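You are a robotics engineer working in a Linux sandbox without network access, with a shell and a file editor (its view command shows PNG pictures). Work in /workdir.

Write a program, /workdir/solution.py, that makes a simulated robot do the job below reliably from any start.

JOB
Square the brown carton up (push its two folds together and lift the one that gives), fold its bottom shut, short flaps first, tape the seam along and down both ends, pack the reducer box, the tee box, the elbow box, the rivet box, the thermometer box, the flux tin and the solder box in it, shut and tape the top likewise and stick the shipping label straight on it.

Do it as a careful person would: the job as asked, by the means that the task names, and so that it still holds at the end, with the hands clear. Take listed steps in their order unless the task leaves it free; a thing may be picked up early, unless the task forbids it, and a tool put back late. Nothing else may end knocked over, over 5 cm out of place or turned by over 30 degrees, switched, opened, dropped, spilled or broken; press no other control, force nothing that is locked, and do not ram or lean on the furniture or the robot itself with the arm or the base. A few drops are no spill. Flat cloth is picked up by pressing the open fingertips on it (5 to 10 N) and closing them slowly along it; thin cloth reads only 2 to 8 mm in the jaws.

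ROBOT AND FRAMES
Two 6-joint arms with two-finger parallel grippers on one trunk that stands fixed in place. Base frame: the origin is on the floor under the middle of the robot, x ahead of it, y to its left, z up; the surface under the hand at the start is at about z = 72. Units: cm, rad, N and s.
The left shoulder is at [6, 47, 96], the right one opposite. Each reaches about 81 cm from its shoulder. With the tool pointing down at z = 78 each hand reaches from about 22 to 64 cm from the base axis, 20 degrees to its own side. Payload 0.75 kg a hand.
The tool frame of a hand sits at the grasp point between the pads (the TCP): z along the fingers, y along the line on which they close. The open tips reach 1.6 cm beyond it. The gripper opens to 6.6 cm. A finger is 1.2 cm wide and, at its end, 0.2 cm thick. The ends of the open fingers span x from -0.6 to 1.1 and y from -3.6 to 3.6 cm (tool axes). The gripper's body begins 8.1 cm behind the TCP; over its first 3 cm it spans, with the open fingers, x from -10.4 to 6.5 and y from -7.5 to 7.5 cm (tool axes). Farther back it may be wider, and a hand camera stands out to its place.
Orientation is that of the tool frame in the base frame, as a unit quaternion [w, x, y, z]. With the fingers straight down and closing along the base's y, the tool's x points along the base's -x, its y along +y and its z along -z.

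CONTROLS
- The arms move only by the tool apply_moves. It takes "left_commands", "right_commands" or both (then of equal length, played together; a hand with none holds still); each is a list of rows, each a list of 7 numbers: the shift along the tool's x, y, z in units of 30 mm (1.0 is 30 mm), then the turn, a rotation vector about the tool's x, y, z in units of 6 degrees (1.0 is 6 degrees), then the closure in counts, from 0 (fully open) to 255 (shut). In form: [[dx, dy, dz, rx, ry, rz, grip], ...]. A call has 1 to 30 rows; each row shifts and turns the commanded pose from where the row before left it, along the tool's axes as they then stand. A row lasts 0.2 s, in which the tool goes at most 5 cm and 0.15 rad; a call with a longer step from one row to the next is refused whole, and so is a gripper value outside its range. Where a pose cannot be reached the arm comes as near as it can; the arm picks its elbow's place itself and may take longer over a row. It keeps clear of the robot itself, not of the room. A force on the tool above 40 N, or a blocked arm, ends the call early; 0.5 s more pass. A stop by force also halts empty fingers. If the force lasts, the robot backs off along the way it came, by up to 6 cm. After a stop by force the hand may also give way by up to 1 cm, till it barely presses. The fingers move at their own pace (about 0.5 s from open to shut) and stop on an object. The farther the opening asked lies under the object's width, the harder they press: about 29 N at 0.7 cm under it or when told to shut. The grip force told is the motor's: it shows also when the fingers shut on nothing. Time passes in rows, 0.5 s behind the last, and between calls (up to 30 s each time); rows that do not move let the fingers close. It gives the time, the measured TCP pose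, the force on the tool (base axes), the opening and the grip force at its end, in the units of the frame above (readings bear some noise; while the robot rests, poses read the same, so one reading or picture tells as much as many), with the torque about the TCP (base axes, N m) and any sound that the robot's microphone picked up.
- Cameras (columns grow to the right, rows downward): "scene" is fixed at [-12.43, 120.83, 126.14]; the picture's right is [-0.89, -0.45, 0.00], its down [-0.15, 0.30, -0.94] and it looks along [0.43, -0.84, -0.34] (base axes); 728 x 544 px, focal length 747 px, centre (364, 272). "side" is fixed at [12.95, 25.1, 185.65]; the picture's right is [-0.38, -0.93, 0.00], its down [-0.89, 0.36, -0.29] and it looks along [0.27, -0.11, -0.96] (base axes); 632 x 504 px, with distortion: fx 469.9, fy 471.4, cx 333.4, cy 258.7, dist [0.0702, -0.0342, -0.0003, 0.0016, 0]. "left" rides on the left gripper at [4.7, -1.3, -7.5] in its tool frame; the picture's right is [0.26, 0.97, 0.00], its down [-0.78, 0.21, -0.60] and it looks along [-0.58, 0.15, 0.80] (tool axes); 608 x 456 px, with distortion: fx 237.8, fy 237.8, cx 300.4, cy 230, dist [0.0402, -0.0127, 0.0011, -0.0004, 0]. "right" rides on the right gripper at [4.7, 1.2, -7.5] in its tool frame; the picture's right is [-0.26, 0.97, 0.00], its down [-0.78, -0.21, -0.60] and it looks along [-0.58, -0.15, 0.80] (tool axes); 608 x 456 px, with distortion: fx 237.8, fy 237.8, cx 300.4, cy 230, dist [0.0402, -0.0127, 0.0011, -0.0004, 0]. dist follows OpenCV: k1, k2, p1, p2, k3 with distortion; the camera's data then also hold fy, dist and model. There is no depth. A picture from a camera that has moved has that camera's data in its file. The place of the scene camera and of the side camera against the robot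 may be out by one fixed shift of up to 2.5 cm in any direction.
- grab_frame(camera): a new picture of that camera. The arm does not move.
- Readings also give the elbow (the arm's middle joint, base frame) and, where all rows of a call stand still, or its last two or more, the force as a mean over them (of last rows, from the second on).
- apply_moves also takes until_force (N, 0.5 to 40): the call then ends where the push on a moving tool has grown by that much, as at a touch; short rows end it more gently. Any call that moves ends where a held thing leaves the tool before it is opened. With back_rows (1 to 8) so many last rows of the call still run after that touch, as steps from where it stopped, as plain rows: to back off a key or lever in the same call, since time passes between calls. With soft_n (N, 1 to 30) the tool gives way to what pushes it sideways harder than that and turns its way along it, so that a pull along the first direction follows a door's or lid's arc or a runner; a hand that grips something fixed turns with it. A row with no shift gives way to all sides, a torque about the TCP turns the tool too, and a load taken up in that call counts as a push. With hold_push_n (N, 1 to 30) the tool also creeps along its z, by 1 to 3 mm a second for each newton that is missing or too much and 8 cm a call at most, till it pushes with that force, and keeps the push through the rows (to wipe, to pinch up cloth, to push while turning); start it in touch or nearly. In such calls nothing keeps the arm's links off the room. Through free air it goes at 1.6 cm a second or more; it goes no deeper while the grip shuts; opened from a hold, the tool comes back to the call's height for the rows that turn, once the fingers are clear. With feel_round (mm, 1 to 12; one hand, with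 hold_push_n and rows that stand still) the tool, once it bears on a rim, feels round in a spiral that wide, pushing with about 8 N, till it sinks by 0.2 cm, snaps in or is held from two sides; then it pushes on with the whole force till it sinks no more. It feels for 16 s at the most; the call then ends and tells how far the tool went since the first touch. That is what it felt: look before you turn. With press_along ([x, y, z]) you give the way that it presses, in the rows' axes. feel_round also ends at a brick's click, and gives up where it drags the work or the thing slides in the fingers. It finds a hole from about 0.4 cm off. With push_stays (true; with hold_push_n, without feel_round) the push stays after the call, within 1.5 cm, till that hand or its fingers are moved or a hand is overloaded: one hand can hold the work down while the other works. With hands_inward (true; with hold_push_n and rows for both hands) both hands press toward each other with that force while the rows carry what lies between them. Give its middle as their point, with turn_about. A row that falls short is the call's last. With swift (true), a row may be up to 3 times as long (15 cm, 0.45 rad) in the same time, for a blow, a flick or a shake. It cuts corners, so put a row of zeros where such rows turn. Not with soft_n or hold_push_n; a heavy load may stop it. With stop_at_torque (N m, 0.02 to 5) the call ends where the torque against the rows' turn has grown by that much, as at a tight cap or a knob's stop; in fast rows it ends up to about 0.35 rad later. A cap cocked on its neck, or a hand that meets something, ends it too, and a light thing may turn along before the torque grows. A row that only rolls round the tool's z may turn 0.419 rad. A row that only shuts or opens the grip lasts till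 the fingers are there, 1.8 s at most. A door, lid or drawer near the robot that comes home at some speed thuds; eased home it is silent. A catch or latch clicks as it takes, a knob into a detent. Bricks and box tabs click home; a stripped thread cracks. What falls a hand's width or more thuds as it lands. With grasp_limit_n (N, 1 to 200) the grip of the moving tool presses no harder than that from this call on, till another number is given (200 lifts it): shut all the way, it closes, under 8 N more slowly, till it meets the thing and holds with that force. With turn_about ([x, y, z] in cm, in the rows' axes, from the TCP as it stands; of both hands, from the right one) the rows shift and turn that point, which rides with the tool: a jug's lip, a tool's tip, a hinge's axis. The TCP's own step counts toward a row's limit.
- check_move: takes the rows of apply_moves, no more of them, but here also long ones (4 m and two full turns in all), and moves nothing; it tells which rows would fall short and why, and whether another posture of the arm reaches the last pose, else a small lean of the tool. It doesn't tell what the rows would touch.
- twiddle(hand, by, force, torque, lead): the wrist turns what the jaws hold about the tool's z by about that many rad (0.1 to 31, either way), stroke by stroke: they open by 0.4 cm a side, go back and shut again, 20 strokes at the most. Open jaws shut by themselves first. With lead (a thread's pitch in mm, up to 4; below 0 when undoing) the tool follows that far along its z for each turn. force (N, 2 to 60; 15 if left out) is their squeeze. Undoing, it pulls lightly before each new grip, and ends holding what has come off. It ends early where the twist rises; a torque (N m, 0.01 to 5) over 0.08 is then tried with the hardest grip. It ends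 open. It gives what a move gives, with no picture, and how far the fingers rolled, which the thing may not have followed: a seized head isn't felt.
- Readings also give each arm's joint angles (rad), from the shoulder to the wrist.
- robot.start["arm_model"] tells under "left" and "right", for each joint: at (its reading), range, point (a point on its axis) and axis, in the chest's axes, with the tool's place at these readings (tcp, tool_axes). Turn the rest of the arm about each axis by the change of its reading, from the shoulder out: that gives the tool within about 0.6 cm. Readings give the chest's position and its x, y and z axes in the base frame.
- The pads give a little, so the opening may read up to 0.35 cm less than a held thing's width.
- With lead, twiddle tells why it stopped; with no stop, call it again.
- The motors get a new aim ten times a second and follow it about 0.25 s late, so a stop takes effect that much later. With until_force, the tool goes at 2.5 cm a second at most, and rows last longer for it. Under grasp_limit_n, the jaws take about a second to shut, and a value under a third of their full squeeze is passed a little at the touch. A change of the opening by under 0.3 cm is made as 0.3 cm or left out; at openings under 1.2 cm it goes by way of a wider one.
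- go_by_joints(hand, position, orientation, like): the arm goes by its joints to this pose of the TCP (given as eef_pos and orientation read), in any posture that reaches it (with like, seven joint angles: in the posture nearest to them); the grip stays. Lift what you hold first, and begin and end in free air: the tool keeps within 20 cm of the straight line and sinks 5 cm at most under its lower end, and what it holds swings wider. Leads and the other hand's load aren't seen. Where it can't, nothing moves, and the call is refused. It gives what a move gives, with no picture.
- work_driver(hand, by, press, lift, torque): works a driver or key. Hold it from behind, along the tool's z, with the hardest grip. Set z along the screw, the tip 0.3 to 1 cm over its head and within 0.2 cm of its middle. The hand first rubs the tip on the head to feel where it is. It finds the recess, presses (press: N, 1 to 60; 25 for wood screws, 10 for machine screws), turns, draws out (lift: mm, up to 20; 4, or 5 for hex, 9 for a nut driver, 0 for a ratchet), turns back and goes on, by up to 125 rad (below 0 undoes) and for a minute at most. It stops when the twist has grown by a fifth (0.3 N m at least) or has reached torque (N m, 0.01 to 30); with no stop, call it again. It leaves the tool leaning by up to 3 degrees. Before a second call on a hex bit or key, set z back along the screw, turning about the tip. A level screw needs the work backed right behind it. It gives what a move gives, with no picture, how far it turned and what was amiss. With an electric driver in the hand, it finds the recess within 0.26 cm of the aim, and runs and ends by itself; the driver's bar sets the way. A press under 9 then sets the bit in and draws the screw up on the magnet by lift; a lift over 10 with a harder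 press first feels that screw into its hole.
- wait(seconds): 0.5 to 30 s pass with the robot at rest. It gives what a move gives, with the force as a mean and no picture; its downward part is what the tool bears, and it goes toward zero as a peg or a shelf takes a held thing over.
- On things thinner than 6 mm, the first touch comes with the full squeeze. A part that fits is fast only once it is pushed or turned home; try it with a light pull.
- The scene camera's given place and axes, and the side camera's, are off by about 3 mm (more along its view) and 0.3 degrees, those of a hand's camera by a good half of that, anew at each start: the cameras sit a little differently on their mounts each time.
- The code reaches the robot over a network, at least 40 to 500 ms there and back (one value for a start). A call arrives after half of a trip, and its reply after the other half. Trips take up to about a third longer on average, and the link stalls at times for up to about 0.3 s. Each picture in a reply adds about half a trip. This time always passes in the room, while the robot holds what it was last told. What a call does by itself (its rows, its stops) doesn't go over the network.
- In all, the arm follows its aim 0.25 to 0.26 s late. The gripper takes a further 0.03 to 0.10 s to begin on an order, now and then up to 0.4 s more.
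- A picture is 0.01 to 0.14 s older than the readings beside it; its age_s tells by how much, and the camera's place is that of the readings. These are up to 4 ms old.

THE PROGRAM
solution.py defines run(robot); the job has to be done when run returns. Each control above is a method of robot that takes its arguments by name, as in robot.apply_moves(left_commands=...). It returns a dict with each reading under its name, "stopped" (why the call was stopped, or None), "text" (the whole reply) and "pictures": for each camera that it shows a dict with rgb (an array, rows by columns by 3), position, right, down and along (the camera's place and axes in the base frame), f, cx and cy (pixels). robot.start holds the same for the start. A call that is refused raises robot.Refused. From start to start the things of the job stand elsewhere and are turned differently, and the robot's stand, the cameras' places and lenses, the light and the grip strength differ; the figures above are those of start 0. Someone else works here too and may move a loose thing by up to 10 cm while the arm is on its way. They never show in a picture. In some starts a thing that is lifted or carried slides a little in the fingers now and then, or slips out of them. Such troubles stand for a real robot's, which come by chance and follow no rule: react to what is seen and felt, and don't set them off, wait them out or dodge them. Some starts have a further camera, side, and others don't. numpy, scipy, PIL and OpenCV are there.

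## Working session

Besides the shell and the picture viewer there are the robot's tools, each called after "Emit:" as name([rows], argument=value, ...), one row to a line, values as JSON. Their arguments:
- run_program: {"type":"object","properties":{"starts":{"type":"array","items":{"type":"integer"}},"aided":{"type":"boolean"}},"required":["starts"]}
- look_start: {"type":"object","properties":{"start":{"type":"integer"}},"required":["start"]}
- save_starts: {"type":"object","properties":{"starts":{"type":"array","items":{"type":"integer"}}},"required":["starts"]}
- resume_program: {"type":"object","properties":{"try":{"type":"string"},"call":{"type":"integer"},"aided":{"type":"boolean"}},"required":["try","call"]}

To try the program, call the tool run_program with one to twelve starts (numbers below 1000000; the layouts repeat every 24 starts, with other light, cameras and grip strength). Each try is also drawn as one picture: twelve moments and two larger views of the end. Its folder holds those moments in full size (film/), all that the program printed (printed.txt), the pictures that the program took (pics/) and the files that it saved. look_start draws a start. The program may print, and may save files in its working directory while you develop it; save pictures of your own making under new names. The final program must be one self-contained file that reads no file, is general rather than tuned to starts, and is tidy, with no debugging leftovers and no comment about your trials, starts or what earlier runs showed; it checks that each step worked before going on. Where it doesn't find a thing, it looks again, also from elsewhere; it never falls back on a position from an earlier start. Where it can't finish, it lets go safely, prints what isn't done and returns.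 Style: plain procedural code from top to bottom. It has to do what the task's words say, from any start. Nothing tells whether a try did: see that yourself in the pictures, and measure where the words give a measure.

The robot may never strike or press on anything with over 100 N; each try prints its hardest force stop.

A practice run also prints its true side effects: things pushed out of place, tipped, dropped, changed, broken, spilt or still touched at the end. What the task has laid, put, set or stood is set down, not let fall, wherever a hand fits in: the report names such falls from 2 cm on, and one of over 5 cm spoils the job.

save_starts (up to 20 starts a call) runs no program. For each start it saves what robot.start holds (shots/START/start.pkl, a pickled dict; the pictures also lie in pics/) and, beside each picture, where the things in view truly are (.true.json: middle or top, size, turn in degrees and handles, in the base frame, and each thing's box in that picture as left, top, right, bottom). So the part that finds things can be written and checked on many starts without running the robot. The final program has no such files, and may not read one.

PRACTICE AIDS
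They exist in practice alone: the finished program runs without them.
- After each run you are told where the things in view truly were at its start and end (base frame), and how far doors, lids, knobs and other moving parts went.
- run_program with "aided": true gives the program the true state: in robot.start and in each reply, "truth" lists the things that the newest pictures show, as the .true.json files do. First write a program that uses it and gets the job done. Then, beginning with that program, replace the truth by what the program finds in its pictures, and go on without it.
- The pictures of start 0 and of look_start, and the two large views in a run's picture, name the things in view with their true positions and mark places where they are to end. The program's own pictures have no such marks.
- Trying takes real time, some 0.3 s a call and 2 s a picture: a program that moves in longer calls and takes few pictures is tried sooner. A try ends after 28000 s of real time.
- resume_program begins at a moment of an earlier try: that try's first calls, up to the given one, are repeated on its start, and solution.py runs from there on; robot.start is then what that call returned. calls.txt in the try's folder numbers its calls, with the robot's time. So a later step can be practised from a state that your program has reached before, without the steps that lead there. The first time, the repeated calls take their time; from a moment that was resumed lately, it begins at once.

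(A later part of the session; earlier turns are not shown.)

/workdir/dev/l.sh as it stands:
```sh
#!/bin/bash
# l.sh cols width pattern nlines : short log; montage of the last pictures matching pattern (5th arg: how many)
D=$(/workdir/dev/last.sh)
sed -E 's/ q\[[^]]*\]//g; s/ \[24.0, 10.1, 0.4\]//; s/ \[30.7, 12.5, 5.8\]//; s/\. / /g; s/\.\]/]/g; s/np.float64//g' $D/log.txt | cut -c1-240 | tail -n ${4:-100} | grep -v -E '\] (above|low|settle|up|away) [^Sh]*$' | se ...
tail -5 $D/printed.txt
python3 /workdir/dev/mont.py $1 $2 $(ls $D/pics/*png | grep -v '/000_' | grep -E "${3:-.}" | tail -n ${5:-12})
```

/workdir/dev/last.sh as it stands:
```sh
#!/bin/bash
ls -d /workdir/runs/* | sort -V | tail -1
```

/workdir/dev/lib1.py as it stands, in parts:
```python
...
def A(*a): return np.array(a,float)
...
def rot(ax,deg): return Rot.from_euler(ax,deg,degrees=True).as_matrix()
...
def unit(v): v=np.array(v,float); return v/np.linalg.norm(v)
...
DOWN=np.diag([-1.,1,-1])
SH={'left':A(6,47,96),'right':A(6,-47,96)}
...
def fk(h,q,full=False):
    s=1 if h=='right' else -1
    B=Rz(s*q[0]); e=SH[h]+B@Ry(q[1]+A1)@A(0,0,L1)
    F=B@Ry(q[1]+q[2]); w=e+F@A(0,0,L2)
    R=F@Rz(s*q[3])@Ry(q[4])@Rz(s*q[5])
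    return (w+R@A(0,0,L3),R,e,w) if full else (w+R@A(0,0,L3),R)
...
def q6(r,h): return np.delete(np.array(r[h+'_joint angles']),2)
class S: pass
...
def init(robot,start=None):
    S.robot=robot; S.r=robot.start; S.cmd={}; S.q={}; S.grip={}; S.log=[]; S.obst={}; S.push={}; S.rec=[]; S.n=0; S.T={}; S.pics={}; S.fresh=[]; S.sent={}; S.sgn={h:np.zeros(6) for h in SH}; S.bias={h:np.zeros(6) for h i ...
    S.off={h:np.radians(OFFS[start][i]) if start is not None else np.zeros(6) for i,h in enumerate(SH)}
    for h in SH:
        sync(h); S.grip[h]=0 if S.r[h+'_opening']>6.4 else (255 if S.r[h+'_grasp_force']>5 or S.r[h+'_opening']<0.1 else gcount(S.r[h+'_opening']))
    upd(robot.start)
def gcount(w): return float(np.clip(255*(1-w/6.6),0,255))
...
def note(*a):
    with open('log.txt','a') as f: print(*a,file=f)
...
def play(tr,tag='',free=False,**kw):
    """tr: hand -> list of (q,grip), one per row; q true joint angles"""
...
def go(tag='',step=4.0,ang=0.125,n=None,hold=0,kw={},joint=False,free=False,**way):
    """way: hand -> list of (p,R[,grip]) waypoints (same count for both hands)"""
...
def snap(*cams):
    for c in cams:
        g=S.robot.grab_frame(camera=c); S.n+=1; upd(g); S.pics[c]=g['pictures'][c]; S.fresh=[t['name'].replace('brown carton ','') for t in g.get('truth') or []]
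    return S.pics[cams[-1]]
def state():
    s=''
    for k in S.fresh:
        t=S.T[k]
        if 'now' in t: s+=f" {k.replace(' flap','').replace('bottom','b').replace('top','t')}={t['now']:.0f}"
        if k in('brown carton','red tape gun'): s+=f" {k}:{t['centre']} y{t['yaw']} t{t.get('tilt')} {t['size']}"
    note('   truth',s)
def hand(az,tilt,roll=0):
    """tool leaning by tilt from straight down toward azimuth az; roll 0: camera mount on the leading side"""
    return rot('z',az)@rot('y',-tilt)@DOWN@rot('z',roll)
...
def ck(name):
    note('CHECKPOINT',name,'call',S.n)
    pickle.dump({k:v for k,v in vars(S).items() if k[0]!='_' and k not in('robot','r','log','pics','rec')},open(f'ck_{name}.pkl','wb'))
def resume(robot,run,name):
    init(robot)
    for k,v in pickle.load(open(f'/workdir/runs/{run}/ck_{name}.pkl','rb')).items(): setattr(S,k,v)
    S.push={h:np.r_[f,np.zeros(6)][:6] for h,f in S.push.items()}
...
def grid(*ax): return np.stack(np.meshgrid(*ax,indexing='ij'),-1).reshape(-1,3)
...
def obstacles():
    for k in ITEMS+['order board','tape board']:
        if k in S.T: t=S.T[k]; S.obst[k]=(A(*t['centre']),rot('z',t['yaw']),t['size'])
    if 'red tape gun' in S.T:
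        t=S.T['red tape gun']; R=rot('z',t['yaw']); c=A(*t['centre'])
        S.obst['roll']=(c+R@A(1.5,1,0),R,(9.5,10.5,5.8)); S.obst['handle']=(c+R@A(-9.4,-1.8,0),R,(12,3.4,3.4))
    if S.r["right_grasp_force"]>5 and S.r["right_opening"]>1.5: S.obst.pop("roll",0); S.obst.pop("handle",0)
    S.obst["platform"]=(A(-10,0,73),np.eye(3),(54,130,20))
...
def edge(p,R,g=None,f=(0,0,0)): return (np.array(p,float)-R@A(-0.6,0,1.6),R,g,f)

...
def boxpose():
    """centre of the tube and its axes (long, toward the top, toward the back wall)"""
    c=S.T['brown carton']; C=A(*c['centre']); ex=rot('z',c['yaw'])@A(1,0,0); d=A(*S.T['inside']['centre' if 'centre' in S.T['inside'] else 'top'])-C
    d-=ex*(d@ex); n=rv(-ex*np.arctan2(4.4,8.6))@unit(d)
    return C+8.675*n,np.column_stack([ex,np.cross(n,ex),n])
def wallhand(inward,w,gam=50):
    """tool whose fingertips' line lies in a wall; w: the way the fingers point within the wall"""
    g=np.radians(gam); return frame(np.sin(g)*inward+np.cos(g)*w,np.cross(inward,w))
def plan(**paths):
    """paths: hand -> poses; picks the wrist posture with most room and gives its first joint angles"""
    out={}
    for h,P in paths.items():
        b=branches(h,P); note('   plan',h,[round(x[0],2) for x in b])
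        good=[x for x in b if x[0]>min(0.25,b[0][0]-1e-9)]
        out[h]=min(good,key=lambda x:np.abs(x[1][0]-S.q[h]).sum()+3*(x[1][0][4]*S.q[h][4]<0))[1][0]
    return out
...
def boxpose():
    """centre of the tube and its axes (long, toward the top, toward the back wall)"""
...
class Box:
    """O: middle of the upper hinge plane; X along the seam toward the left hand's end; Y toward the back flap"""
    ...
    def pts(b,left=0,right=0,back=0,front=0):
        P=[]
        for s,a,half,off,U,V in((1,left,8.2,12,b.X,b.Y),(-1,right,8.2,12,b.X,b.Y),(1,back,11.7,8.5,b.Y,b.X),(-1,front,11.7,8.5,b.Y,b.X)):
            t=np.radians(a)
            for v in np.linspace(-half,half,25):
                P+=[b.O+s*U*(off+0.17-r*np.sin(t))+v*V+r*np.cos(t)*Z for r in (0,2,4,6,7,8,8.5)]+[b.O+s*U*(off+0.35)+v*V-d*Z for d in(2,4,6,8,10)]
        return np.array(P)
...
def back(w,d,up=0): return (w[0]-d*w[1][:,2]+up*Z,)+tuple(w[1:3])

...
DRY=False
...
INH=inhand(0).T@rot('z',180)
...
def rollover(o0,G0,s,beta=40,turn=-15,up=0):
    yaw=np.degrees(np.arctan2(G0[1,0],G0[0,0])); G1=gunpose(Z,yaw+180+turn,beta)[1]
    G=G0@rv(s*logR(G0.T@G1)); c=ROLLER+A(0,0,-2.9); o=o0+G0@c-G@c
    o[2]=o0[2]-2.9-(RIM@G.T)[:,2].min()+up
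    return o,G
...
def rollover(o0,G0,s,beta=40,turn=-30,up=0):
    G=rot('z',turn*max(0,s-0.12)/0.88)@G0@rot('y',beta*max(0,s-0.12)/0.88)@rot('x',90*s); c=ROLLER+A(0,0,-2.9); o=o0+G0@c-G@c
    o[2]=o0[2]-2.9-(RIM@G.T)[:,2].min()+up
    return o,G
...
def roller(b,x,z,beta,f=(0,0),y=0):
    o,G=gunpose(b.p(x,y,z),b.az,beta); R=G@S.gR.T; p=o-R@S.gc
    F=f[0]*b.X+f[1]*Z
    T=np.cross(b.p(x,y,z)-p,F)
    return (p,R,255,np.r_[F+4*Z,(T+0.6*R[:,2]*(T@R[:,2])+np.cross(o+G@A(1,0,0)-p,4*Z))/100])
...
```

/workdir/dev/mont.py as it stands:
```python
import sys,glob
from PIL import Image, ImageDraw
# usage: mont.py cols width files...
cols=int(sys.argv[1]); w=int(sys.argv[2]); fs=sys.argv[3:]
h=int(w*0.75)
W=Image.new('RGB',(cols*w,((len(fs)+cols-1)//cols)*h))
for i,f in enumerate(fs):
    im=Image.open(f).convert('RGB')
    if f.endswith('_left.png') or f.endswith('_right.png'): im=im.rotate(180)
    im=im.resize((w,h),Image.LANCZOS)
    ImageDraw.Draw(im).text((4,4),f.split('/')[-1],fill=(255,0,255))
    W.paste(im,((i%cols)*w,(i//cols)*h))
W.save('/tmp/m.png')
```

```bash
cd /workdir
cat >> dev/lib1.py <<'E'
def standing(B,shut=True):
    return 72-(grid([-12.35,12.35],[-5.75 if shut else -13.55,13.55],[-8.85,8.85])@B.T)[:,2].min()
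def tipover(O,B,xy,yaw,c=0,F=10,shut=True):
    """squeezes the end walls and turns the carton a quarter turn away from the robot"""
    k=np.round(B.T@Z); up=k; away=np.cross(up,A(1,0,0)); w=unit(away-up); g=gcount(3)
    RL=wallhand(A(1,0,0),w); RR=wallhand(A(-1,0,0),w)
    def L(O,B,out=0,f=0): return edge(O+B@A(-12.35-out,c,0),B@RL,g,f*B[:,0])
    def R_(O,B,out=0,f=0): return edge(O+B@A(12.35+out,c,0),B@RR,g,-f*B[:,0])
    B1=rot('z',yaw)@np.array([A(1,0,0),away,up]); mid=A(*(O[:2]+xy)/2,O[2]+1.2)
    path=[(O+1.2*Z,B),(mid,B1)]
    for th in range(15,91,15):
        Bt=B1@rot('x',-th); s=th/90; path.append((A(*(mid[:2]*(1-s)+s*A(*xy)),standing(Bt,shut)+1.2),Bt))
    path.append((A(*xy,standing(Bt,shut)-0.1),Bt))
    q=plan(left=[L(O+8*Z,B,3),L(O,B)]+[L(*p) for p in path],right=[R_(O+8*Z,B,3),R_(O,B)]+[R_(*p) for p in path])
    go('above',joint=q,free=True,left=L(O+8*Z,B,3),right=R_(O+8*Z,B,3))
    go('low',free=True,left=L(O,B,2),right=R_(O,B,2))
    go('in',step=0.7,left=[L(O,B,0.5),L(O,B,0,F)],right=[R_(O,B,0.5),R_(O,B,0,F)])
    for i,j in ((0,5),(5,9)):
        go('carry',step=2,ang=0.1,left=[L(*p,0,F) for p in path[i:j]],right=[R_(*p,0,F) for p in path[i:j]]); snap('scene'); state()
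    O,B=path[-1]
    go('out',step=1,left=L(O,B,2.5),right=R_(O,B,2.5)); go('up',left=L(O+9*Z,B,4),right=R_(O+9*Z,B,4)); snap('side'); state()
    return O,B
E
cat > dev/e25.py <<'E'
def run(robot):
    resume(robot,'043_start8','tail'); S.obst.pop('roll',0); S.obst.pop('handle',0)
    b=Box((40.8,2.75,90.65),136); S.P=b.pts(90,90,90,90)
    go('off',step=1.5,right=[roller(b,15.5,-5,52),roller(b,16,-1,75),roller(b,15.5,3.5,88)])
    p,R=S.cmd['left']; go('up',left=[(p+5*Z,),(p+A(0,22,8),)])
    o0=A(45.3,-35,76.1); G0=rot('z',10)
    def W(s,up=0,f=2.5):
        o,G=rollover(o0,G0,s,up=up); R=G@INH; return (o-R@S.gc,R,255,f*Z)
    go('home',step=3,ang=0.1,right=[roller(b,-16,4,85),W(1,12,4),W(0.85,3,4)])
    go('unroll',step=2,ang=0.1,right=[W(s) for s in np.linspace(0.85,0.13,7)]); snap('right'); state()
    go('open',n=2,hold=1,right=W(0.13,f=0)[:2]+(gcount(4.5),)); go('up',right=back(S.cmd['right'],12)); snap('right'); state()
    R,p=hand(b.az-35,20),b.p(-22,-7,2)
    go('look',joint=plan(right=[(p,R),(p+Z,R)]),right=(p,R,0)); snap('right','side'); state(); obstacles()
    ck('taped'); S.P=None
    O,B=boxpose() if not DRY else (b.O-5.05*Z,np.column_stack([-b.X,-Z,b.Y]))
    O,B=tipover(O,B,A(43,3),-88,0)
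    ck('lying')
    if not DRY: O,B=boxpose()
    O,B=tipover(O,B,A(38,6),-90,2.5)
    ck('over')
E
cat dev/lib1.py dev/e25.py > solution.py; python3 dev/dry.py 043_start8 tail
```

```text
HOP right
HOP left
HOP right
plan right [(0.57), (0.19)]
CHECKPOINT taped call 210
plan left [(0.36), (-2.21)]
plan right [(0.25), (-0.56)]
CLEAR left -2.8 roll row 0
CHECKPOINT lying call 222
plan left [(0.45), (-1.63)]
plan right [(0.35), (-1.87)]
CLEAR left -1.0 roll row 16
CHECKPOINT over call 232
time 63
```

Emit:
resume_program(try="043_start8", call=198, aided=true)

```text
start 8: the program crashed; ended at 380 s after 13 calls; force stops 2, the hardest at 40 N; side effects: care cloth was pushed out of place; picture: runs/045_start8/film.png
truly, at the start (base frame, cm): brown carton middle [45.4, 2.7, 72.2], turned -90.0 degrees; reducer box middle [32.1, 45.3, 75.2], turned 9.0 degrees; brown carton inside top [41.0, 2.7, 80.8], turned -90.0 degrees; tee box middle [42.4, 46.7, 74.8], turned 4.0 degrees; elbow box middle [33.1, 37.6, 74.6], turned 8.0 degrees; rivet box middle [43.5, 39.0, 74.5], turned 11.0 degrees; thermometer box middle [34.2, 29.9, 74.7], turned 5.0 degrees; flux tin middle [44.5, 31.2, 74.6], turned 7.0 degrees; solder box middle [35.2, 22.1, 75.0], turned 10.0 degrees; shipping label middle [54.9, -49.4, 80.7], turned -80.0 degrees; brown carton front bottom flap middle [36.1, 2.7, 72.2], turned to 0.0 degrees (shut 90.0, open 0.0); brown carton left bottom flap middle [36.4, 6.2, 72.9], turned to 0.0 degrees (shut 90.0, open 0.0); brown carton back bottom flap middle [36.1, -14.3, 73.2], turned to 0.0 degrees (shut 90.0, open 0.0); brown carton left wall middle [45.4, 6.2, 72.9], turned to 2.0 degrees (shut 90.0, open 0.0); order board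 middle [38.8, 34.4, 72.6], turned 7.0 degrees; brown carton back wall middle [45.5, -14.3, 73.2], turned to 178.0 degrees (shut 90.0, open 0.0)
truly, at the end (base frame, cm): brown carton middle [64.3, -19.3, 85.6], turned 7.0 degrees; reducer box middle [32.1, 45.3, 75.2], turned 9.0 degrees; brown carton inside top [63.3, -10.7, 90.1], turned 7.0 degrees; tee box middle [42.4, 46.7, 74.8], turned 4.0 degrees; elbow box middle [33.1, 37.6, 74.6], turned 8.0 degrees; rivet box middle [43.5, 39.0, 74.5], turned 11.0 degrees; thermometer box middle [34.2, 29.9, 74.7], turned 5.0 degrees; flux tin middle [44.5, 31.2, 74.6], turned 7.0 degrees; solder box middle [35.1, 22.6, 75.0], turned 16.0 degrees; shipping label middle [54.9, -49.4, 80.7], turned -81.0 degrees; brown carton left bottom flap middle [55.8, -11.7, 90.3], turned to 89.9 degrees (shut 90.0, open 0.0); brown carton left wall middle [51.5, -12.0, 85.6], turned to 87.7 degrees (shut 90.0, open 0.0); brown carton front bottom flap middle [63.8, -15.0, 90.7], turned to 90.2 degrees (shut 90.0, open 0.0); brown carton left top flap middle [51.5, -12.0, 76.7], turned to 0.0 degrees (shut 90.0, open 0.0); brown carton back bottom flap middle [63.4, -6.3, 90.7], turned to 90.2 degrees (shut 90.0, open 0.0); brown carton front top flap middle [64.3, -19.4, 76.3], turned to -1.2 degrees (shut 90.0, open 0.0)
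truly, parts that move: brown carton front bottom flap turns from 90 (shut) to 0 (open) degrees: 0 at the start, 0 to 90.3 on the way, 90.2 at the end; brown carton left bottom flap turns from 90 (shut) to 0 (open) degrees: 0 at the start, 0 to 90 on the way, 89.9 at the end; brown carton back bottom flap turns from 90 (shut) to 0 (open) degrees: 0 at the start, 0 to 90.3 on the way, 90.2 at the end; brown carton left wall turns from 90 (shut) to 0 (open) degrees: 2 at the start, 2 to 87.8 on the way, 87.7 at the end; brown carton back wall turns from 90 (shut) to 0 (open) degrees: 178 at the start, 92.2 to 178 on the way, 92.3 at the end; brown carton right bottom flap turns from 90 (shut) to 0 (open) degrees: 90 at the start, 90 to 90 on the way, 90 at the end; brown carton left top flap turns from 90 (shut) to 0 (open) degrees: 0 at the start, 0 to 0 on the way, 0 at the end; brown carton front top flap turns from 90 (shut) to 0 (open) degrees: -7.1 at the start, -7.1 to -1.2 on the way, -1.2 at the end
Traceback (most recent call last):
  File "solution.py", line 408, in run
    O,B=tipover(O,B,A(43,3),-88,0)
        ~~~~~~~^^^^^^^^^^^^^^^^^^^
  File "solution.py", line 384, in tipover
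    q=plan(left=[L(O+8*Z,B,3),L(O,B)]+[L(*p) for p in path],right=[R_(O+8*Z,B,3),R_(O,B)]+[R_(*p) for p in path])
  File "solution.py", line 262, in plan
    out[h]=min(good,key=lambda x:np.abs(x[1][0]-S.q[h]).sum()+3*(x[1][0][4]*S.q[h][4]<0))[1][0]
           ~~~^^^^^^^^^^^^^^^^^^^^^^^^^^^^^^^^^^^^^^^^^^^^^^^^^^^^^^^^^^^^^^^^^^^^^^^^^^^
  File "solution.py", line 262, in <lambda>
    out[h]=min(good,key=lambda x:np.abs(x[1][0]-S.q[h]).sum()+3*(x[1][0][4]*S.q[h][4]<0))[1][0]
                                        ~~~~^^^
TypeError: 'NoneType' object is not subscriptable
```

```bash
cd /workdir; dev/l.sh 3 600 . 40 6 | grep -v -E '^ *(File|~|O,B|q=plan|out\[)'
```

```text
[199 353] off r p[24.4 20.4 98.6] d[0 0 0] a0 F[-1 -10 -2] o2.3 STOP row 7 (right hand):  40 N (t
[201 357] home r p[27.2 17 91.8] d[0 0 0] a0 F[-0 -6 -3] o2.2 STOP row 4 (right hand):  40 N (t
[202 364] unroll r p[44.3 -34 87.9] d[-0.4 1.4 0.4] a2 F[1 -0 -8] o2.2
[203 368] unroll r p[39.5 -36.9 77 ] d[-0.4 1.4 0.5] a2 F[4 1 -6] o2.2
   truth  C:[67.8, -26.3, 85.6] y10.0 t90 gun:[45.3, -34.5, 77.6] y11.0 t9 left wall=88 left b=90
[205 371] open r p[39.6 -36.9 77 ] d[-0.3 1.4 0.5] a2 F[4 -0 -2] o4.5
   truth  C:[67.8, -26.3, 85.6] y10.0 t90 gun:[44.8, -34.3, 76.1] y9.0 t0 left wall=88 left b=90
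   plan right [(0.57), (0.19)]
[208 377] hop r p[51.8 -18.7 92.6] d[0.1 -1.1 -0.1] a1 F[-4 -5 6] o4.5
[209 379] look r p[51.5 -18.2 92.8] d[-0.2 -0.6 0.1] a1 F[-4 -3 -0] o6.6
   truth  C:[64.3, -19.3, 85.6] y7.0 t90 left b=90 left wall=88 front b=90 back b=90 front t=-1
CHECKPOINT taped call 211
   plan left [-9]
TypeError: 'NoneType' object is not subscriptable
```

```bash
cd /workdir; cat > dev/e26.py <<'E'
def run(robot):
    init(robot,8)
    go('park',left=(S.cmd['left'][0]+A(0,15,8),))
    base=A(1.46,0.64,0.78,1.91,-0.75,-2.27)
    def pose(q3):
        q=base.copy(); q[0]=1.2; q[1]=0.6-(q3-0.78)*0.5; q[2]=q3; return q
    go('to',joint={'right':pose(1.4)},right=fk('right',pose(1.4)))
    def sweep(a,b,d):
        n=int(round(abs(a-b)/d)); play({'right':[(pose(a+(b-a)*i/n),0,np.zeros(6)) for i in range(1,n+1)]},f'{a}->{b} {d}')
    for lo in(1.0,0.7):
        for d in(0.03,0.06,0.1,0.15):
            sweep(1.4,lo,d); sweep(lo,1.4,d)
            if S.r['stopped']: go('to',joint={'right':pose(1.4)},step=0.5,right=fk('right',pose(1.4)))
E
cat dev/lib1.py dev/e26.py > solution.py
```

```text
(no output)
```

Emit:
run_program(starts=[8], aided=true)

```text
start 8: the program ran to its end; ended at 51 s after 19 calls; force stops 0; side effects: none; picture: runs/046_start8/film.png
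truly, at the start (base frame, cm): brown carton middle [45.4, 2.7, 72.2], turned -90.0 degrees; reducer box middle [32.1, 45.3, 75.2], turned 9.0 degrees; brown carton inside top [41.0, 2.7, 80.8], turned -90.0 degrees; tee box middle [42.4, 46.7, 74.8], turned 4.0 degrees; elbow box middle [33.1, 37.6, 74.6], turned 8.0 degrees; rivet box middle [43.5, 39.0, 74.5], turned 11.0 degrees; thermometer box middle [34.2, 29.9, 74.7], turned 5.0 degrees; flux tin middle [44.5, 31.2, 74.6], turned 7.0 degrees; solder box middle [35.2, 22.1, 75.0], turned 10.0 degrees; shipping label middle [54.9, -49.4, 80.7], turned -80.0 degrees; brown carton front bottom flap middle [36.1, 2.7, 72.2], turned to 0.0 degrees (shut 90.0, open 0.0); brown carton left bottom flap middle [36.4, 6.2, 72.9], turned to 0.0 degrees (shut 90.0, open 0.0); brown carton back bottom flap middle [36.1, -14.3, 73.2], turned to 0.0 degrees (shut 90.0, open 0.0); brown carton left wall middle [45.4, 6.2, 72.9], turned to 2.0 degrees (shut 90.0, open 0.0); order board middle [38.8, 34.4, 72.6], turned 7.0 degrees; brown carton back wall middle [45.5, -14.3, 73.2], turned to 178.0 degrees (shut 90.0, open 0.0)
truly, at the end (base frame, cm): brown carton middle [45.4, 2.7, 72.2], turned -90.0 degrees; reducer box middle [32.1, 45.3, 75.2], turned 9.0 degrees; brown carton inside top [41.0, 2.7, 80.8], turned -90.0 degrees; tee box middle [42.4, 46.7, 74.8], turned 4.0 degrees; elbow box middle [33.1, 37.6, 74.6], turned 8.0 degrees; rivet box middle [43.5, 39.0, 74.5], turned 11.0 degrees; thermometer box middle [34.2, 29.9, 74.7], turned 5.0 degrees; flux tin middle [44.5, 31.2, 74.6], turned 7.0 degrees; solder box middle [35.2, 22.1, 75.0], turned 10.0 degrees; shipping label middle [54.9, -49.4, 80.7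], turned -80.0 degrees; brown carton left bottom flap middle [36.4, 6.2, 72.9], turned to 0.0 degrees (shut 90.0, open 0.0); brown carton left wall middle [45.4, 6.2, 72.9], turned to 2.0 degrees (shut 90.0, open 0.0); brown carton front bottom flap middle [36.1, 2.7, 72.2], turned to 0.0 degrees (shut 90.0, open 0.0); brown carton left top flap middle [54.4, 6.2, 72.9], turned to 0.0 degrees (shut 90.0, open 0.0); brown carton back bottom flap middle [36.1, -14.3, 73.2], turned to 0.0 degrees (shut 90.0, open 0.0); brown carton back wall middle [45.5, -14.3, 73.2], turned to 178.0 degrees (shut 90.0, open 0.0)
truly, parts that move: brown carton front bottom flap turns from 90 (shut) to 0 (open) degrees: 0 at the start, 0 to 0 on the way, 0 at the end; brown carton left bottom flap turns from 90 (shut) to 0 (open) degrees: 0 at the start, 0 to 0 on the way, 0 at the end; brown carton back bottom flap turns from 90 (shut) to 0 (open) degrees: 0 at the start, 0 to 0 on the way, 0 at the end; brown carton left wall turns from 90 (shut) to 0 (open) degrees: 2 at the start, 2 to 2 on the way, 2 at the end; brown carton back wall turns from 90 (shut) to 0 (open) degrees: 178 at the start, 178 to 178 on the way, 178 at the end; brown carton left top flap turns from 90 (shut) to 0 (open) degrees: 0 at the start, 0 to 0 on the way, 0 at the end; brown carton front top flap turns from 90 (shut) to 0 (open) degrees: 0 at the start, 0 to 0 on the way, 0 at the end
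```

```bash
cd /workdir; cut -c1-170 $(dev/last.sh)/log.txt
```

```text
[1 2] park l p[39.3 55.1 110.2] d[-0.1 0.1 0.1] a0 F[-5. -2. -4.] o6.6 q[-0.3 -0. 1.5 0. 1.7 -0.2]
[2 6] hop r p[39.3 2.9 111.1] d[0.3 0.4 -2.1] a2 F[3. 9. 0.] o6.6 q[1.2 0.3 1.4 1.8 -0.7 -2.3]
[3 7] to r p[39.3 2.7 111.6] d[0.3 0.2 -1.7] a2 F[3. 8. -2.] o6.6 q[1.2 0.3 1.4 1.8 -0.7 -2.3]
[4 10] 1.4->1.0 0.03 r p[41.3 8.2 117.7] d[0.1 0. -1. ] a1 F[-3. -8. -2.] o6.6 q[1.2 0.5 1. 1.8 -0.7 -2.3]
[5 14] 1.0->1.4 0.03 r p[39.2 2.6 111.9] d[0.2 0.2 -1.4] a1 F[4. 8. 0.] o6.6 q[1.2 0.3 1.4 1.8 -0.7 -2.3]
[6 16] 1.4->1.0 0.06 r p[41.3 8.3 117.8] d[0. 0.1 -0.9] a1 F[-2. -9. -2.] o6.6 q[1.2 0.5 1. 1.8 -0.7 -2.3]
[7 18] 1.0->1.4 0.06 r p[39.2 2.6 112. ] d[0.2 0.2 -1.3] a2 F[4. 9. -0.] o6.6 q[1.2 0.3 1.4 1.8 -0.7 -2.3]
[8 20] 1.4->1.0 0.1 r p[41.3 8.3 117.7] d[0.1 0.1 -1.1] a1 F[-3. -9. -2.] o6.6 q[1.2 0.5 1. 1.8 -0.7 -2.3]
[9 22] 1.0->1.4 0.1 r p[39.1 2.6 111.9] d[0.1 0.1 -1.3] a1 F[4. 7. -0.] o6.6 q[1.2 0.3 1.4 1.8 -0.7 -2.3]
[10 23] 1.4->1.0 0.15 r p[41.2 8.4 117.7] d[-0. 0.2 -1. ] a1 F[-2. -8. -2.] o6.6 q[1.2 0.5 1. 1.8 -0.7 -2.3]
[11 25] 1.0->1.4 0.15 r p[39. 2.5 111.7] d[-0. 0. -1.5] a2 F[2. 7. -0.] o6.6 q[1.2 0.3 1.4 1.8 -0.7 -2.3]
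[12 30] 1.4->0.7 0.03 r p[42.3 11.2 121.3] d[-0. 0.3 -1. ] a1 F[-3. -10. -4.] o6.6 q[1.2 0.7 0.7 1.8 -0.7 -2.3]
[13 36] 0.7->1.4 0.03 r p[39. 2.6 111.9] d[0. 0.2 -1.4] a2 F[4. 8. -0.] o6.6 q[1.2 0.3 1.4 1.8 -0.7 -2.3]
[14 39] 1.4->0.7 0.06 r p[42.3 11.1 121.1] d[-0. 0.2 -1.2] a1 F[-4. -8. -3.] o6.6 q[1.2 0.7 0.7 1.8 -0.7 -2.3]
[15 43] 0.7->1.4 0.06 r p[39. 2.4 112.1] d[0. -0.1 -1.2] a1 F[3. 8. 0.] o6.6 q[1.2 0.3 1.4 1.8 -0.7 -2.3]
[16 45] 1.4->0.7 0.1 r p[42.2 11.2 121.2] d[-0.1 0.3 -1.1] a1 F[-4. -9. -2.] o6.6 q[1.2 0.7 0.7 1.8 -0.7 -2.3]
[17 47] 0.7->1.4 0.1 r p[39.1 2.6 111.9] d[0.1 0.2 -1.4] a2 F[4. 8. 1.] o6.6 q[1.2 0.3 1.4 1.8 -0.7 -2.3]
[18 49] 1.4->0.7 0.15 r p[42.3 11.1 121.1] d[0. 0.2 -1.2] a2 F[-3. -9. -3.] o6.6 q[1.2 0.7 0.7 1.8 -0.7 -2.3]
[19 51] 0.7->1.4 0.15 r p[39.2 2.7 111.9] d[0.2 0.2 -1.3] a1 F[4. 8. -0.] o6.6 q[1.2 0.3 1.4 1.8 -0.7 -2.3]
```

```bash
cd /workdir; ls runs/045_start8/film; grep -n "home\|off\|\] up" runs/045_start8/log.txt | cut -c1-150; python3 dev/mont.py 3 600 $(ls runs/045_start8/film/*png | tail -6)
```

```text
00_298s.png
01_298s.png
02_316s.png
03_316s.png
04_333s.png
05_333s.png
06_350s.png
07_350s.png
08_369s.png
09_369s.png
10_380s.png
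11_380s.png
1:[199 353] off r p[24.4 20.4 98.6] d[0. 0. 0.] a0 F[-1. -10. -2.] o2.3 q[1.5 0.8 1.1 1.3 -0.7 -1.8] STOP row 7 (right hand): the force on the tool pa
2:[200 356] up l p[47.2 28.2 102.6] d[-0.1 0.1 2.7] a5 F[8. -2. 1.] o3.0 q[0.2 0.3 1.4 0.5 1.5 -1.7]
3:[201 357] home r p[27.2 17. 91.8] d[0. 0. 0.] a0 F[-0. -6. -3.] o2.2 q[1.4 0.8 1.3 1.2 -0.6 -1.6] STOP row 4 (right hand): the force on the tool pas
8:[206 372] up r p[40.2 -39.4 88.5] d[-0.2 1.3 0.2] a2 F[-0. 0. -4.] o4.5 q[0.1 0.2 2. -2.9 -1. -0.2]
```

```bash
cd /workdir; cat > dev/e27.py <<'E'
def run(robot):
    resume(robot,'043_start8','tail'); S.obst.pop('roll',0); S.obst.pop('handle',0)
    b=Box((40.8,2.75,90.65),136)
    for x,z,be in((15.5,-5,52),(15.6,-4,57),(15.7,-3,62),(15.8,-2,67),(16,-1,72),(16,0,77),(16,2,82),(15.5,3.5,88)):
        ok=go('off',step=1.5,right=roller(b,x,z,be)); note(S.r['right_wrist_torque'])
        if not ok or z in(-5,-2,2): snap('scene','side','right')
        if not ok: note(S.r['text']); return
E
cat dev/lib1.py dev/e27.py > solution.py
```

```text
(no output)
```

Emit:
resume_program(try="043_start8", call=198, aided=false)

```text
start 8: the program ran to its end; ended at 358 s after 9 calls; force stops 1, the hardest at 40 N; side effects: order gun is still touched; carton back bottom is still touched; picture: runs/047_start8/film.png
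truly, at the start (base frame, cm): brown carton middle [45.4, 2.7, 72.2], turned -90.0 degrees; reducer box middle [32.1, 45.3, 75.2], turned 9.0 degrees; brown carton inside top [41.0, 2.7, 80.8], turned -90.0 degrees; tee box middle [42.4, 46.7, 74.8], turned 4.0 degrees; elbow box middle [33.1, 37.6, 74.6], turned 8.0 degrees; rivet box middle [43.5, 39.0, 74.5], turned 11.0 degrees; thermometer box middle [34.2, 29.9, 74.7], turned 5.0 degrees; flux tin middle [44.5, 31.2, 74.6], turned 7.0 degrees; solder box middle [35.2, 22.1, 75.0], turned 10.0 degrees; shipping label middle [54.9, -49.4, 80.7], turned -80.0 degrees; brown carton front bottom flap middle [36.1, 2.7, 72.2], turned to 0.0 degrees (shut 90.0, open 0.0); brown carton left bottom flap middle [36.4, 6.2, 72.9], turned to 0.0 degrees (shut 90.0, open 0.0); brown carton back bottom flap middle [36.1, -14.3, 73.2], turned to 0.0 degrees (shut 90.0, open 0.0); brown carton left wall middle [45.4, 6.2, 72.9], turned to 2.0 degrees (shut 90.0, open 0.0); order board middle [38.8, 34.4, 72.6], turned 7.0 degrees; brown carton back wall middle [45.5, -14.3, 73.2], turned to 178.0 degrees (shut 90.0, open 0.0)
truly, at the end (base frame, cm): brown carton middle [34.6, -3.4, 85.6], turned -44.0 degrees; reducer box middle [32.1, 45.3, 75.2], turned 9.0 degrees; brown carton inside top [40.6, 2.8, 90.1], turned -44.0 degrees; tee box middle [42.4, 46.7, 74.8], turned 4.0 degrees; elbow box middle [33.1, 37.6, 74.6], turned 8.0 degrees; rivet box middle [43.5, 39.0, 74.5], turned 11.0 degrees; thermometer box middle [34.2, 29.9, 74.7], turned 5.0 degrees; flux tin middle [44.5, 31.2, 74.6], turned 7.0 degrees; solder box middle [35.1, 22.6, 75.0], turned 16.0 degrees; shipping label middle [54.9, -49.4, 80.7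], turned -81.0 degrees; brown carton back bottom flap middle [44.2, 5.5, 90.7], turned to 90.3 degrees (shut 90.0, open 0.0); brown carton back wall middle [47.2, 8.6, 85.6], turned to 92.3 degrees (shut 90.0, open 0.0); red tape gun middle [26.1, 16.4, 94.4], turned -52.0 degrees; brown carton right bottom flap middle [46.6, -2.8, 90.3], turned to 90.0 degrees (shut 90.0, open 0.0); brown carton front bottom flap middle [37.6, -0.3, 90.7], turned to 90.2 degrees (shut 90.0, open 0.0); brown carton left bottom flap middle [35.1, 8.0, 90.3], turned to 90.0 degrees (shut 90.0, open 0.0)
truly, parts that move: brown carton front bottom flap turns from 90 (shut) to 0 (open) degrees: 0 at the start, 0 to 90.2 on the way, 90.2 at the end; brown carton left bottom flap turns from 90 (shut) to 0 (open) degrees: 0 at the start, 0 to 90 on the way, 90 at the end; brown carton back bottom flap turns from 90 (shut) to 0 (open) degrees: 0 at the start, 0 to 90.3 on the way, 90.3 at the end; brown carton left wall turns from 90 (shut) to 0 (open) degrees: 2 at the start, 2 to 2 on the way, 2 at the end; brown carton back wall turns from 90 (shut) to 0 (open) degrees: 178 at the start, 92.3 to 178 on the way, 92.3 at the end; brown carton right bottom flap turns from 90 (shut) to 0 (open) degrees: 90 at the start, 90 to 90 on the way, 90 at the end
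```

```bash
cd /workdir; cut -c1-170 $(dev/last.sh)/log.txt | grep -v -E '^(left|chest)'; python3 dev/mont.py 3 600 $(ls $(dev/last.sh)/pics/*png | tail -6)
```

```text
[199 352] off r p[23.1 21.4 102.8] d[-0.4 0.2 -0.5] a3 F[-1. -9. -4.] o2.3 q[1.5 0.8 1. 1.3 -0.8 -2. ]
[0.22, 0.06, -0.04]
[203 355] off r p[24.5 20.8 100.3] d[-0.1 0.6 -4.8] a4 F[1. 30. -15.] o2.3 q[1.5 0.8 1.1 1.3 -0.7 -1.9]
[0.25, 0.14, -0.17]
[204 356] off r p[24.2 20.5 98.5] d[0. 0. 0.] a0 F[-0. -7. -3.] o2.3 q[1.5 0.8 1.1 1.4 -0.7 -1.8] STOP row 2 (right hand): the force on the tool passed its limit at 40 N 
[0.23, 0.19, 0.18]
clock: 356.4
right_eef_pos: [22.5, 21.71, 99.1]
right_orientation: [0.655, -0.502, 0.561, 0.062]
right_wrist_force: [-0.4, -7.2, -2.9]
right_wrist_torque: [0.23, 0.19, 0.18]
right_opening: 2.26
right_grasp_force: 31.2
right_joint angles: [1.515, 0.826, 0.0, 1.094, 1.363, -0.702, -1.827]
right_elbow: [7.51, -20.99, 112.0]
right joints allow a turn about the tool's z of: [4.887, -1.222]
stops so far: 2, the hardest at 40 N
stopped in row 2 (right hand): the force on the tool passed its limit at 40 N (the readings are from after the stop); the commanded pose is now the measured one
```

View /tmp/m.png

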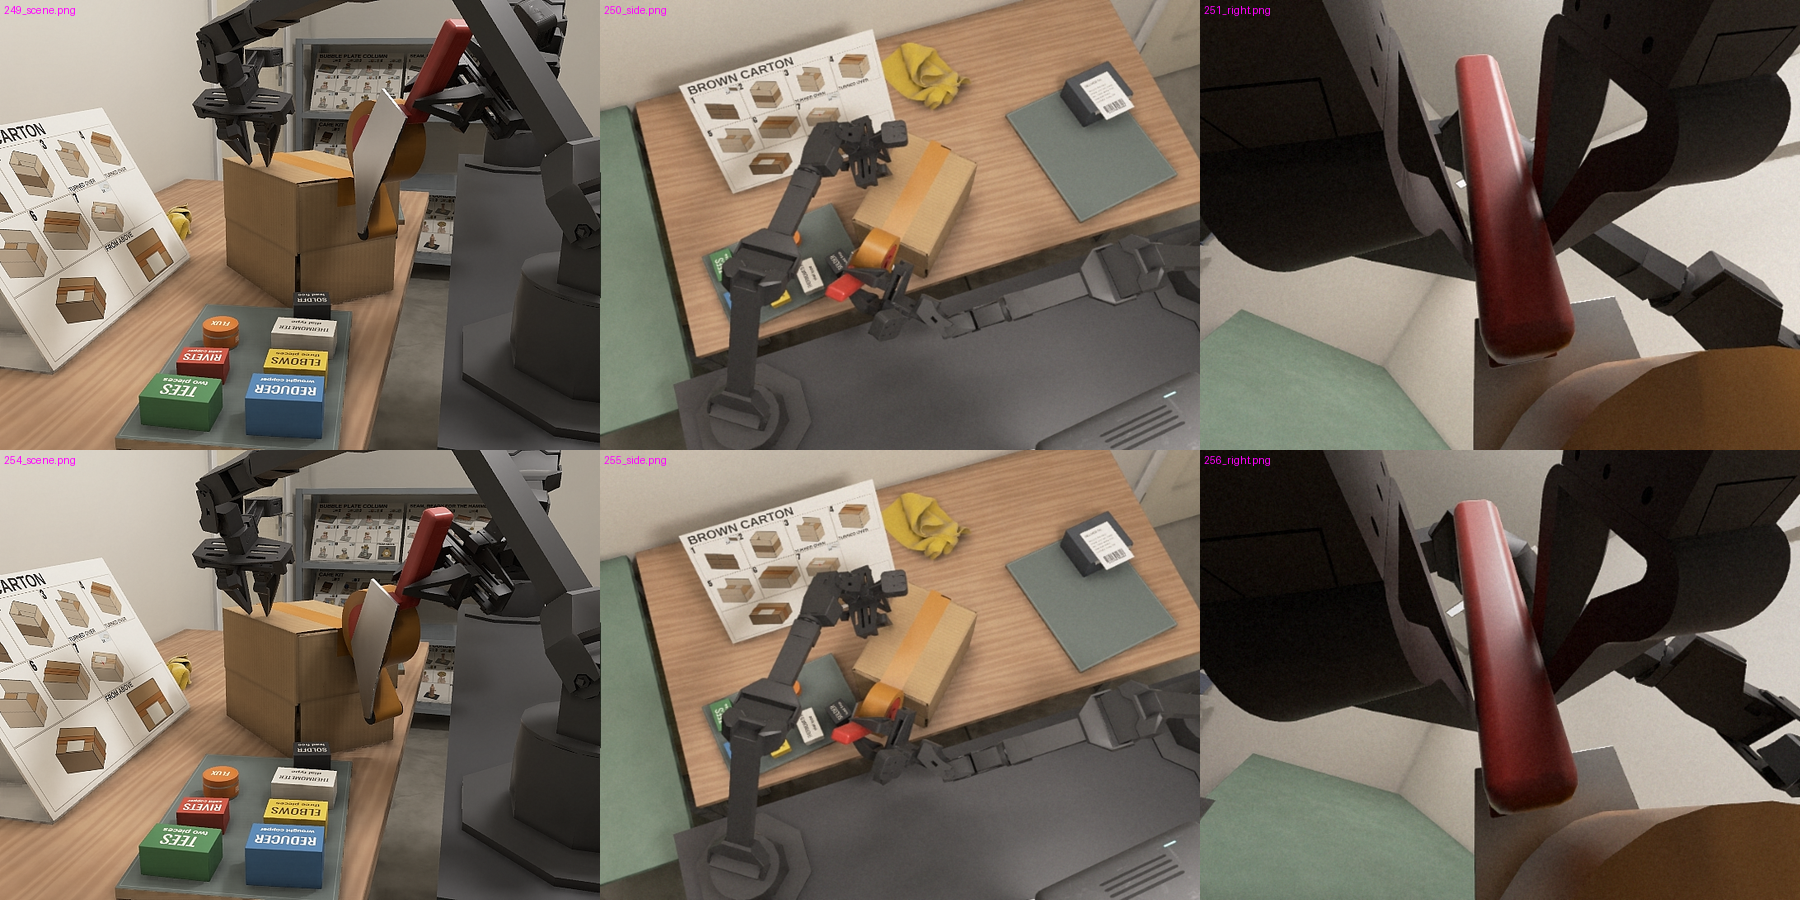

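```bash
cd /workdir
cat > dev/e28.py <<'E'
def run(robot):
    resume(robot,'040_start8','wall'); S.obst.pop('roll',0); S.obst.pop('handle',0)
    b=Box((40.8,2.75,90.65),136)
    go('off',step=2,right=[roller(b,-19,-5,85),roller(b,-19,5,85,y=-4)])
    sh=SH['right']; u=unit(A(np.cos(0.62),np.sin(0.62),0)); R=rot('z',35.5-46)@roller(b,0,0,70)[1]
    def P(r,z): return (A(sh[0],sh[1],z)+r*u+A(0,0,0),R,255,4*Z)
    for r in(58,61,63,65,67,69):
        go('out',step=2,right=[P(r,110),P(r,108)]); q0=q6(S.r,'right')
        ok=go(f'lift{r}',step=0.5,right=P(r,111)); note('   dq',(q6(S.r,'right')-q0).round(3), (S.q['right']-S.off['right']-q6(S.r,'right')).round(3))
        if not ok: return
E
cat dev/lib1.py dev/e28.py > solution.py; python3 dev/dry.py 040_start8 wall; python3 - <<'E'
import json,glob,numpy as np,pickle
for n in range(24):
    T={}
    for f in glob.glob(f'/workdir/shots/{n}/**/*.true.json',recursive=True):
        d=json.load(open(f)); d=d if isinstance(d,list) else d.get('things',d)
        for t in d: T[t['name']]=t
    g=lambda k:(np.round(T[k]['centre'][:2],0).tolist(),T[k]['yaw']) if k in T else None
    print(n,g('brown carton'),g('order board'),g('shipping label'),g('tape board'),T['order board']['size'] if n==0 and 'order board' in T else '')
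E
```

```text
time 22
0 ([42.0, 3.0], -92.0) ([39.0, 37.0], 0.0) ([62.0, -50.0], -83.0) None [21.0, 32.0, 1.2]
1 ([38.0, 14.0], -90.0) ([45.0, 52.0], -148.0) ([49.0, -39.0], -90.0) None 
2 ([50.0, 16.0], -95.0) ([46.0, 44.0], 92.0) ([62.0, -34.0], -91.0) None 
3 ([37.0, 12.0], -84.0) None ([55.0, -36.0], -78.0) None 
4 ([46.0, 18.0], -100.0) None ([65.0, -33.0], -91.0) None 
5 ([33.0, 3.0], -74.0) None ([49.0, -49.0], -88.0) None 
6 ([37.0, 12.0], -85.0) None ([55.0, -36.0], -77.0) None 
7 ([38.0, 9.0], -90.0) ([41.0, 38.0], -73.0) ([49.0, -44.0], -90.0) None 
8 ([45.0, 3.0], -90.0) ([39.0, 34.0], 7.0) ([55.0, -49.0], -80.0) None 
9 ([39.0, 10.0], -83.0) None ([52.0, -43.0], -87.0) None 
10 ([43.0, 18.0], -86.0) ([46.0, 52.0], 36.0) ([54.0, -34.0], -94.0) None 
11 ([46.0, 3.0], -96.0) None ([51.0, -48.0], -89.0) None 
12 ([44.0, 10.0], -97.0) None ([61.0, -42.0], -91.0) None 
13 ([45.0, 3.0], -112.0) ([44.0, 39.0], 88.0) ([56.0, -49.0], -71.0) None 
14 ([40.0, 4.0], -81.0) ([49.0, 36.0], -128.0) ([60.0, -46.0], -90.0) None 
15 ([45.0, 8.0], -88.0) ([50.0, 36.0], 101.0) ([55.0, -44.0], -94.0) None 
16 ([42.0, 14.0], -87.0) ([44.0, 39.0], -90.0) ([53.0, -39.0], -95.0) None 
17 ([35.0, 15.0], -87.0) None ([55.0, -39.0], -81.0) None 
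18 ([41.0, 9.0], -79.0) None ([56.0, -42.0], -74.0) None 
19 ([46.0, 14.0], -96.0) None ([57.0, -38.0], -97.0) None 
20 ([38.0, 13.0], -74.0) None ([56.0, -39.0], -82.0) None 
21 ([38.0, -1.0], -96.0) None ([56.0, -50.0], -71.0) None 
22 ([48.0, 5.0], -126.0) ([45.0, 39.0], 127.0) ([54.0, -49.0], -84.0) None 
23 ([36.0, 18.0], -88.0) None ([54.0, -34.0], -92.0) None 
```

Emit:
resume_program(try="040_start8", call=174, aided=false)

```text
start 8: the program ran to its end; ended at 323 s after 13 calls; force stops 0; side effects: order gun is still touched; carton back bottom is still touched; carton front bottom is still touched; picture: runs/048_start8/film.png
truly, at the start (base frame, cm): brown carton middle [45.4, 2.7, 72.2], turned -90.0 degrees; reducer box middle [32.1, 45.3, 75.2], turned 9.0 degrees; brown carton inside top [41.0, 2.7, 80.8], turned -90.0 degrees; tee box middle [42.4, 46.7, 74.8], turned 4.0 degrees; elbow box middle [33.1, 37.6, 74.6], turned 8.0 degrees; rivet box middle [43.5, 39.0, 74.5], turned 11.0 degrees; thermometer box middle [34.2, 29.9, 74.7], turned 5.0 degrees; flux tin middle [44.5, 31.2, 74.6], turned 7.0 degrees; solder box middle [35.2, 22.1, 75.0], turned 10.0 degrees; shipping label middle [54.9, -49.4, 80.7], turned -80.0 degrees; brown carton front bottom flap middle [36.1, 2.7, 72.2], turned to 0.0 degrees (shut 90.0, open 0.0); brown carton left bottom flap middle [36.4, 6.2, 72.9], turned to 0.0 degrees (shut 90.0, open 0.0); brown carton back bottom flap middle [36.1, -14.3, 73.2], turned to 0.0 degrees (shut 90.0, open 0.0); brown carton left wall middle [45.4, 6.2, 72.9], turned to 2.0 degrees (shut 90.0, open 0.0); order board middle [38.8, 34.4, 72.6], turned 7.0 degrees; brown carton back wall middle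 [45.5, -14.3, 73.2], turned to 178.0 degrees (shut 90.0, open 0.0)
truly, at the end (base frame, cm): brown carton middle [34.5, -3.3, 85.6], turned -44.0 degrees; reducer box middle [32.1, 45.3, 75.2], turned 9.0 degrees; brown carton inside top [40.6, 2.9, 90.1], turned -44.0 degrees; tee box middle [42.4, 46.7, 74.8], turned 4.0 degrees; elbow box middle [33.1, 37.6, 74.6], turned 8.0 degrees; rivet box middle [43.5, 39.0, 74.5], turned 11.0 degrees; thermometer box middle [34.2, 29.9, 74.7], turned 5.0 degrees; flux tin middle [44.5, 31.2, 74.6], turned 7.0 degrees; solder box middle [35.1, 22.6, 75.0], turned 16.0 degrees; shipping label middle [54.9, -49.4, 80.7], turned -81.0 degrees; brown carton left bottom flap middle [35.1, 8.1, 90.3], turned to 90.0 degrees (shut 90.0, open 0.0); brown carton left wall middle [32.1, 11.2, 85.6], turned to 87.8 degrees (shut 90.0, open 0.0); red tape gun middle [63.2, -10.3, 106.4], turned -57.0 degrees; brown carton front bottom flap middle [37.5, -0.2, 90.7], turned to 90.3 degrees (shut 90.0, open 0.0); brown carton back bottom flap middle [44.1, 5.6, 90.7], turned to 90.3 degrees (shut 90.0, open 0.0); brown carton back wall middle [47.1, 8.7, 85.6], turned to 92.2 degrees (shut 90.0, open 0.0)
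truly, parts that move: brown carton front bottom flap turns from 90 (shut) to 0 (open) degrees: 0 at the start, 0 to 90.3 on the way, 90.3 at the end; brown carton left bottom flap turns from 90 (shut) to 0 (open) degrees: 0 at the start, 0 to 90 on the way, 90 at the end; brown carton back bottom flap turns from 90 (shut) to 0 (open) degrees: 0 at the start, 0 to 90.3 on the way, 90.3 at the end; brown carton left wall turns from 90 (shut) to 0 (open) degrees: 2 at the start, 2 to 87.8 on the way, 87.8 at the end; brown carton back wall turns from 90 (shut) to 0 (open) degrees: 178 at the start, 92.2 to 178 on the way, 92.2 at the end
```

```bash
cd /workdir; cut -c1-170 $(dev/last.sh)/log.txt
```

```text
[175 301] off r p[53.4 -13.4 116.2] d[-0.2 -0. 0.4] a1 F[2. 2. -6.] o2.2 q[0.5 0.1 1.7 -1.2 -0.2 1. ]
[176 302] out r p[52.9 -13.2 108.7] d[-0.3 0.1 0.7] a1 F[0. 0. -2.] o2.2 q[0.7 0.2 1.9 0.1 -0.3 -0.5]
[177 305] lift58 r p[52.9 -13.3 110.9] d[-0.3 0. -0.1] a1 F[2. 2. -9.] o2.2 q[0.7 0.2 1.8 0.1 -0.3 -0.5]
   dq [ 0.   -0.03 -0.04  0.05  0.09 -0.05] [-0.    0.01 -0.01  0.04  0.01 -0.05]
[178 306] out r p[55.3 -11.4 109. ] d[-0.4 0.2 1. ] a1 F[0. 1. -0.] o2.2 q[0.7 0.3 1.7 0.1 -0.3 -0.5]
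[179 308] lift61 r p[55.4 -11.6 111.1] d[-0.2 -0.1 0.1] a1 F[2. 0. -9.] o2.2 q[0.7 0.2 1.7 0.2 -0.2 -0.5]
   dq [-0.   -0.03 -0.04  0.08  0.08 -0.07] [-0.    0.01 -0.01  0.03  0.01 -0.04]
[180 310] out r p[57. -10.3 109. ] d[-0.3 0.1 1. ] a1 F[0. 1. -2.] o2.2 q[0.7 0.3 1.6 0.1 -0.3 -0.5]
[181 312] lift63 r p[57.1 -10.1 111. ] d[-0.2 0.3 0. ] a1 F[2. 1. -9.] o2.2 q[0.7 0.3 1.6 0.2 -0.2 -0.5]
   dq [ 0.   -0.02 -0.05  0.05  0.09 -0.05] [-0.    0.    0.    0.07 -0.01 -0.08]
[182 314] out r p[58.7 -9.1 109.1] d[-0.2 0.2 1.1] a2 F[-0. -0. -2.] o2.2 q[0.7 0.4 1.5 0.1 -0.2 -0.5]
[183 316] lift65 r p[58.7 -8.9 111.1] d[-0.2 0.3 0.1] a1 F[1. 3. -8.] o2.2 q[0.7 0.4 1.5 0.2 -0.1 -0.6]
   dq [ 0.   -0.02 -0.05  0.08  0.09 -0.09] [-0.    0.    0.    0.07 -0.01 -0.08]
[184 317] out r p[60.3 -8. 109.1] d[-0.2 0. 1.1] a1 F[0. -0. -1.] o2.2 q[0.7 0.5 1.4 0.2 -0.2 -0.6]
[185 319] lift67 r p[60.5 -7.8 111.1] d[-0. 0.3 0.1] a1 F[2. 3. -9.] o2.2 q[0.7 0.4 1.4 0.3 -0.1 -0.7]
   dq [ 0.   -0.01 -0.06  0.15  0.09 -0.15] [-0.   -0.    0.01  0.02 -0.01 -0.04]
[186 321] out r p[62.1 -6.6 109.4] d[-0. 0.3 1.4] a2 F[0. 1. -2.] o2.2 q[0.7 0.5 1.3 0.2 -0.1 -0.6]
[187 323] lift69 r p[62.2 -6.6 111. ] d[0. 0.3 0. ] a1 F[2. 2. -8.] o2.2 q[0.7 0.5 1.2 0.4 -0.1 -0.8]
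   dq [-0.   -0.01 -0.04  0.23  0.08 -0.23] [ 0.   -0.01  0.01  0.11 -0.01 -0.12]
```

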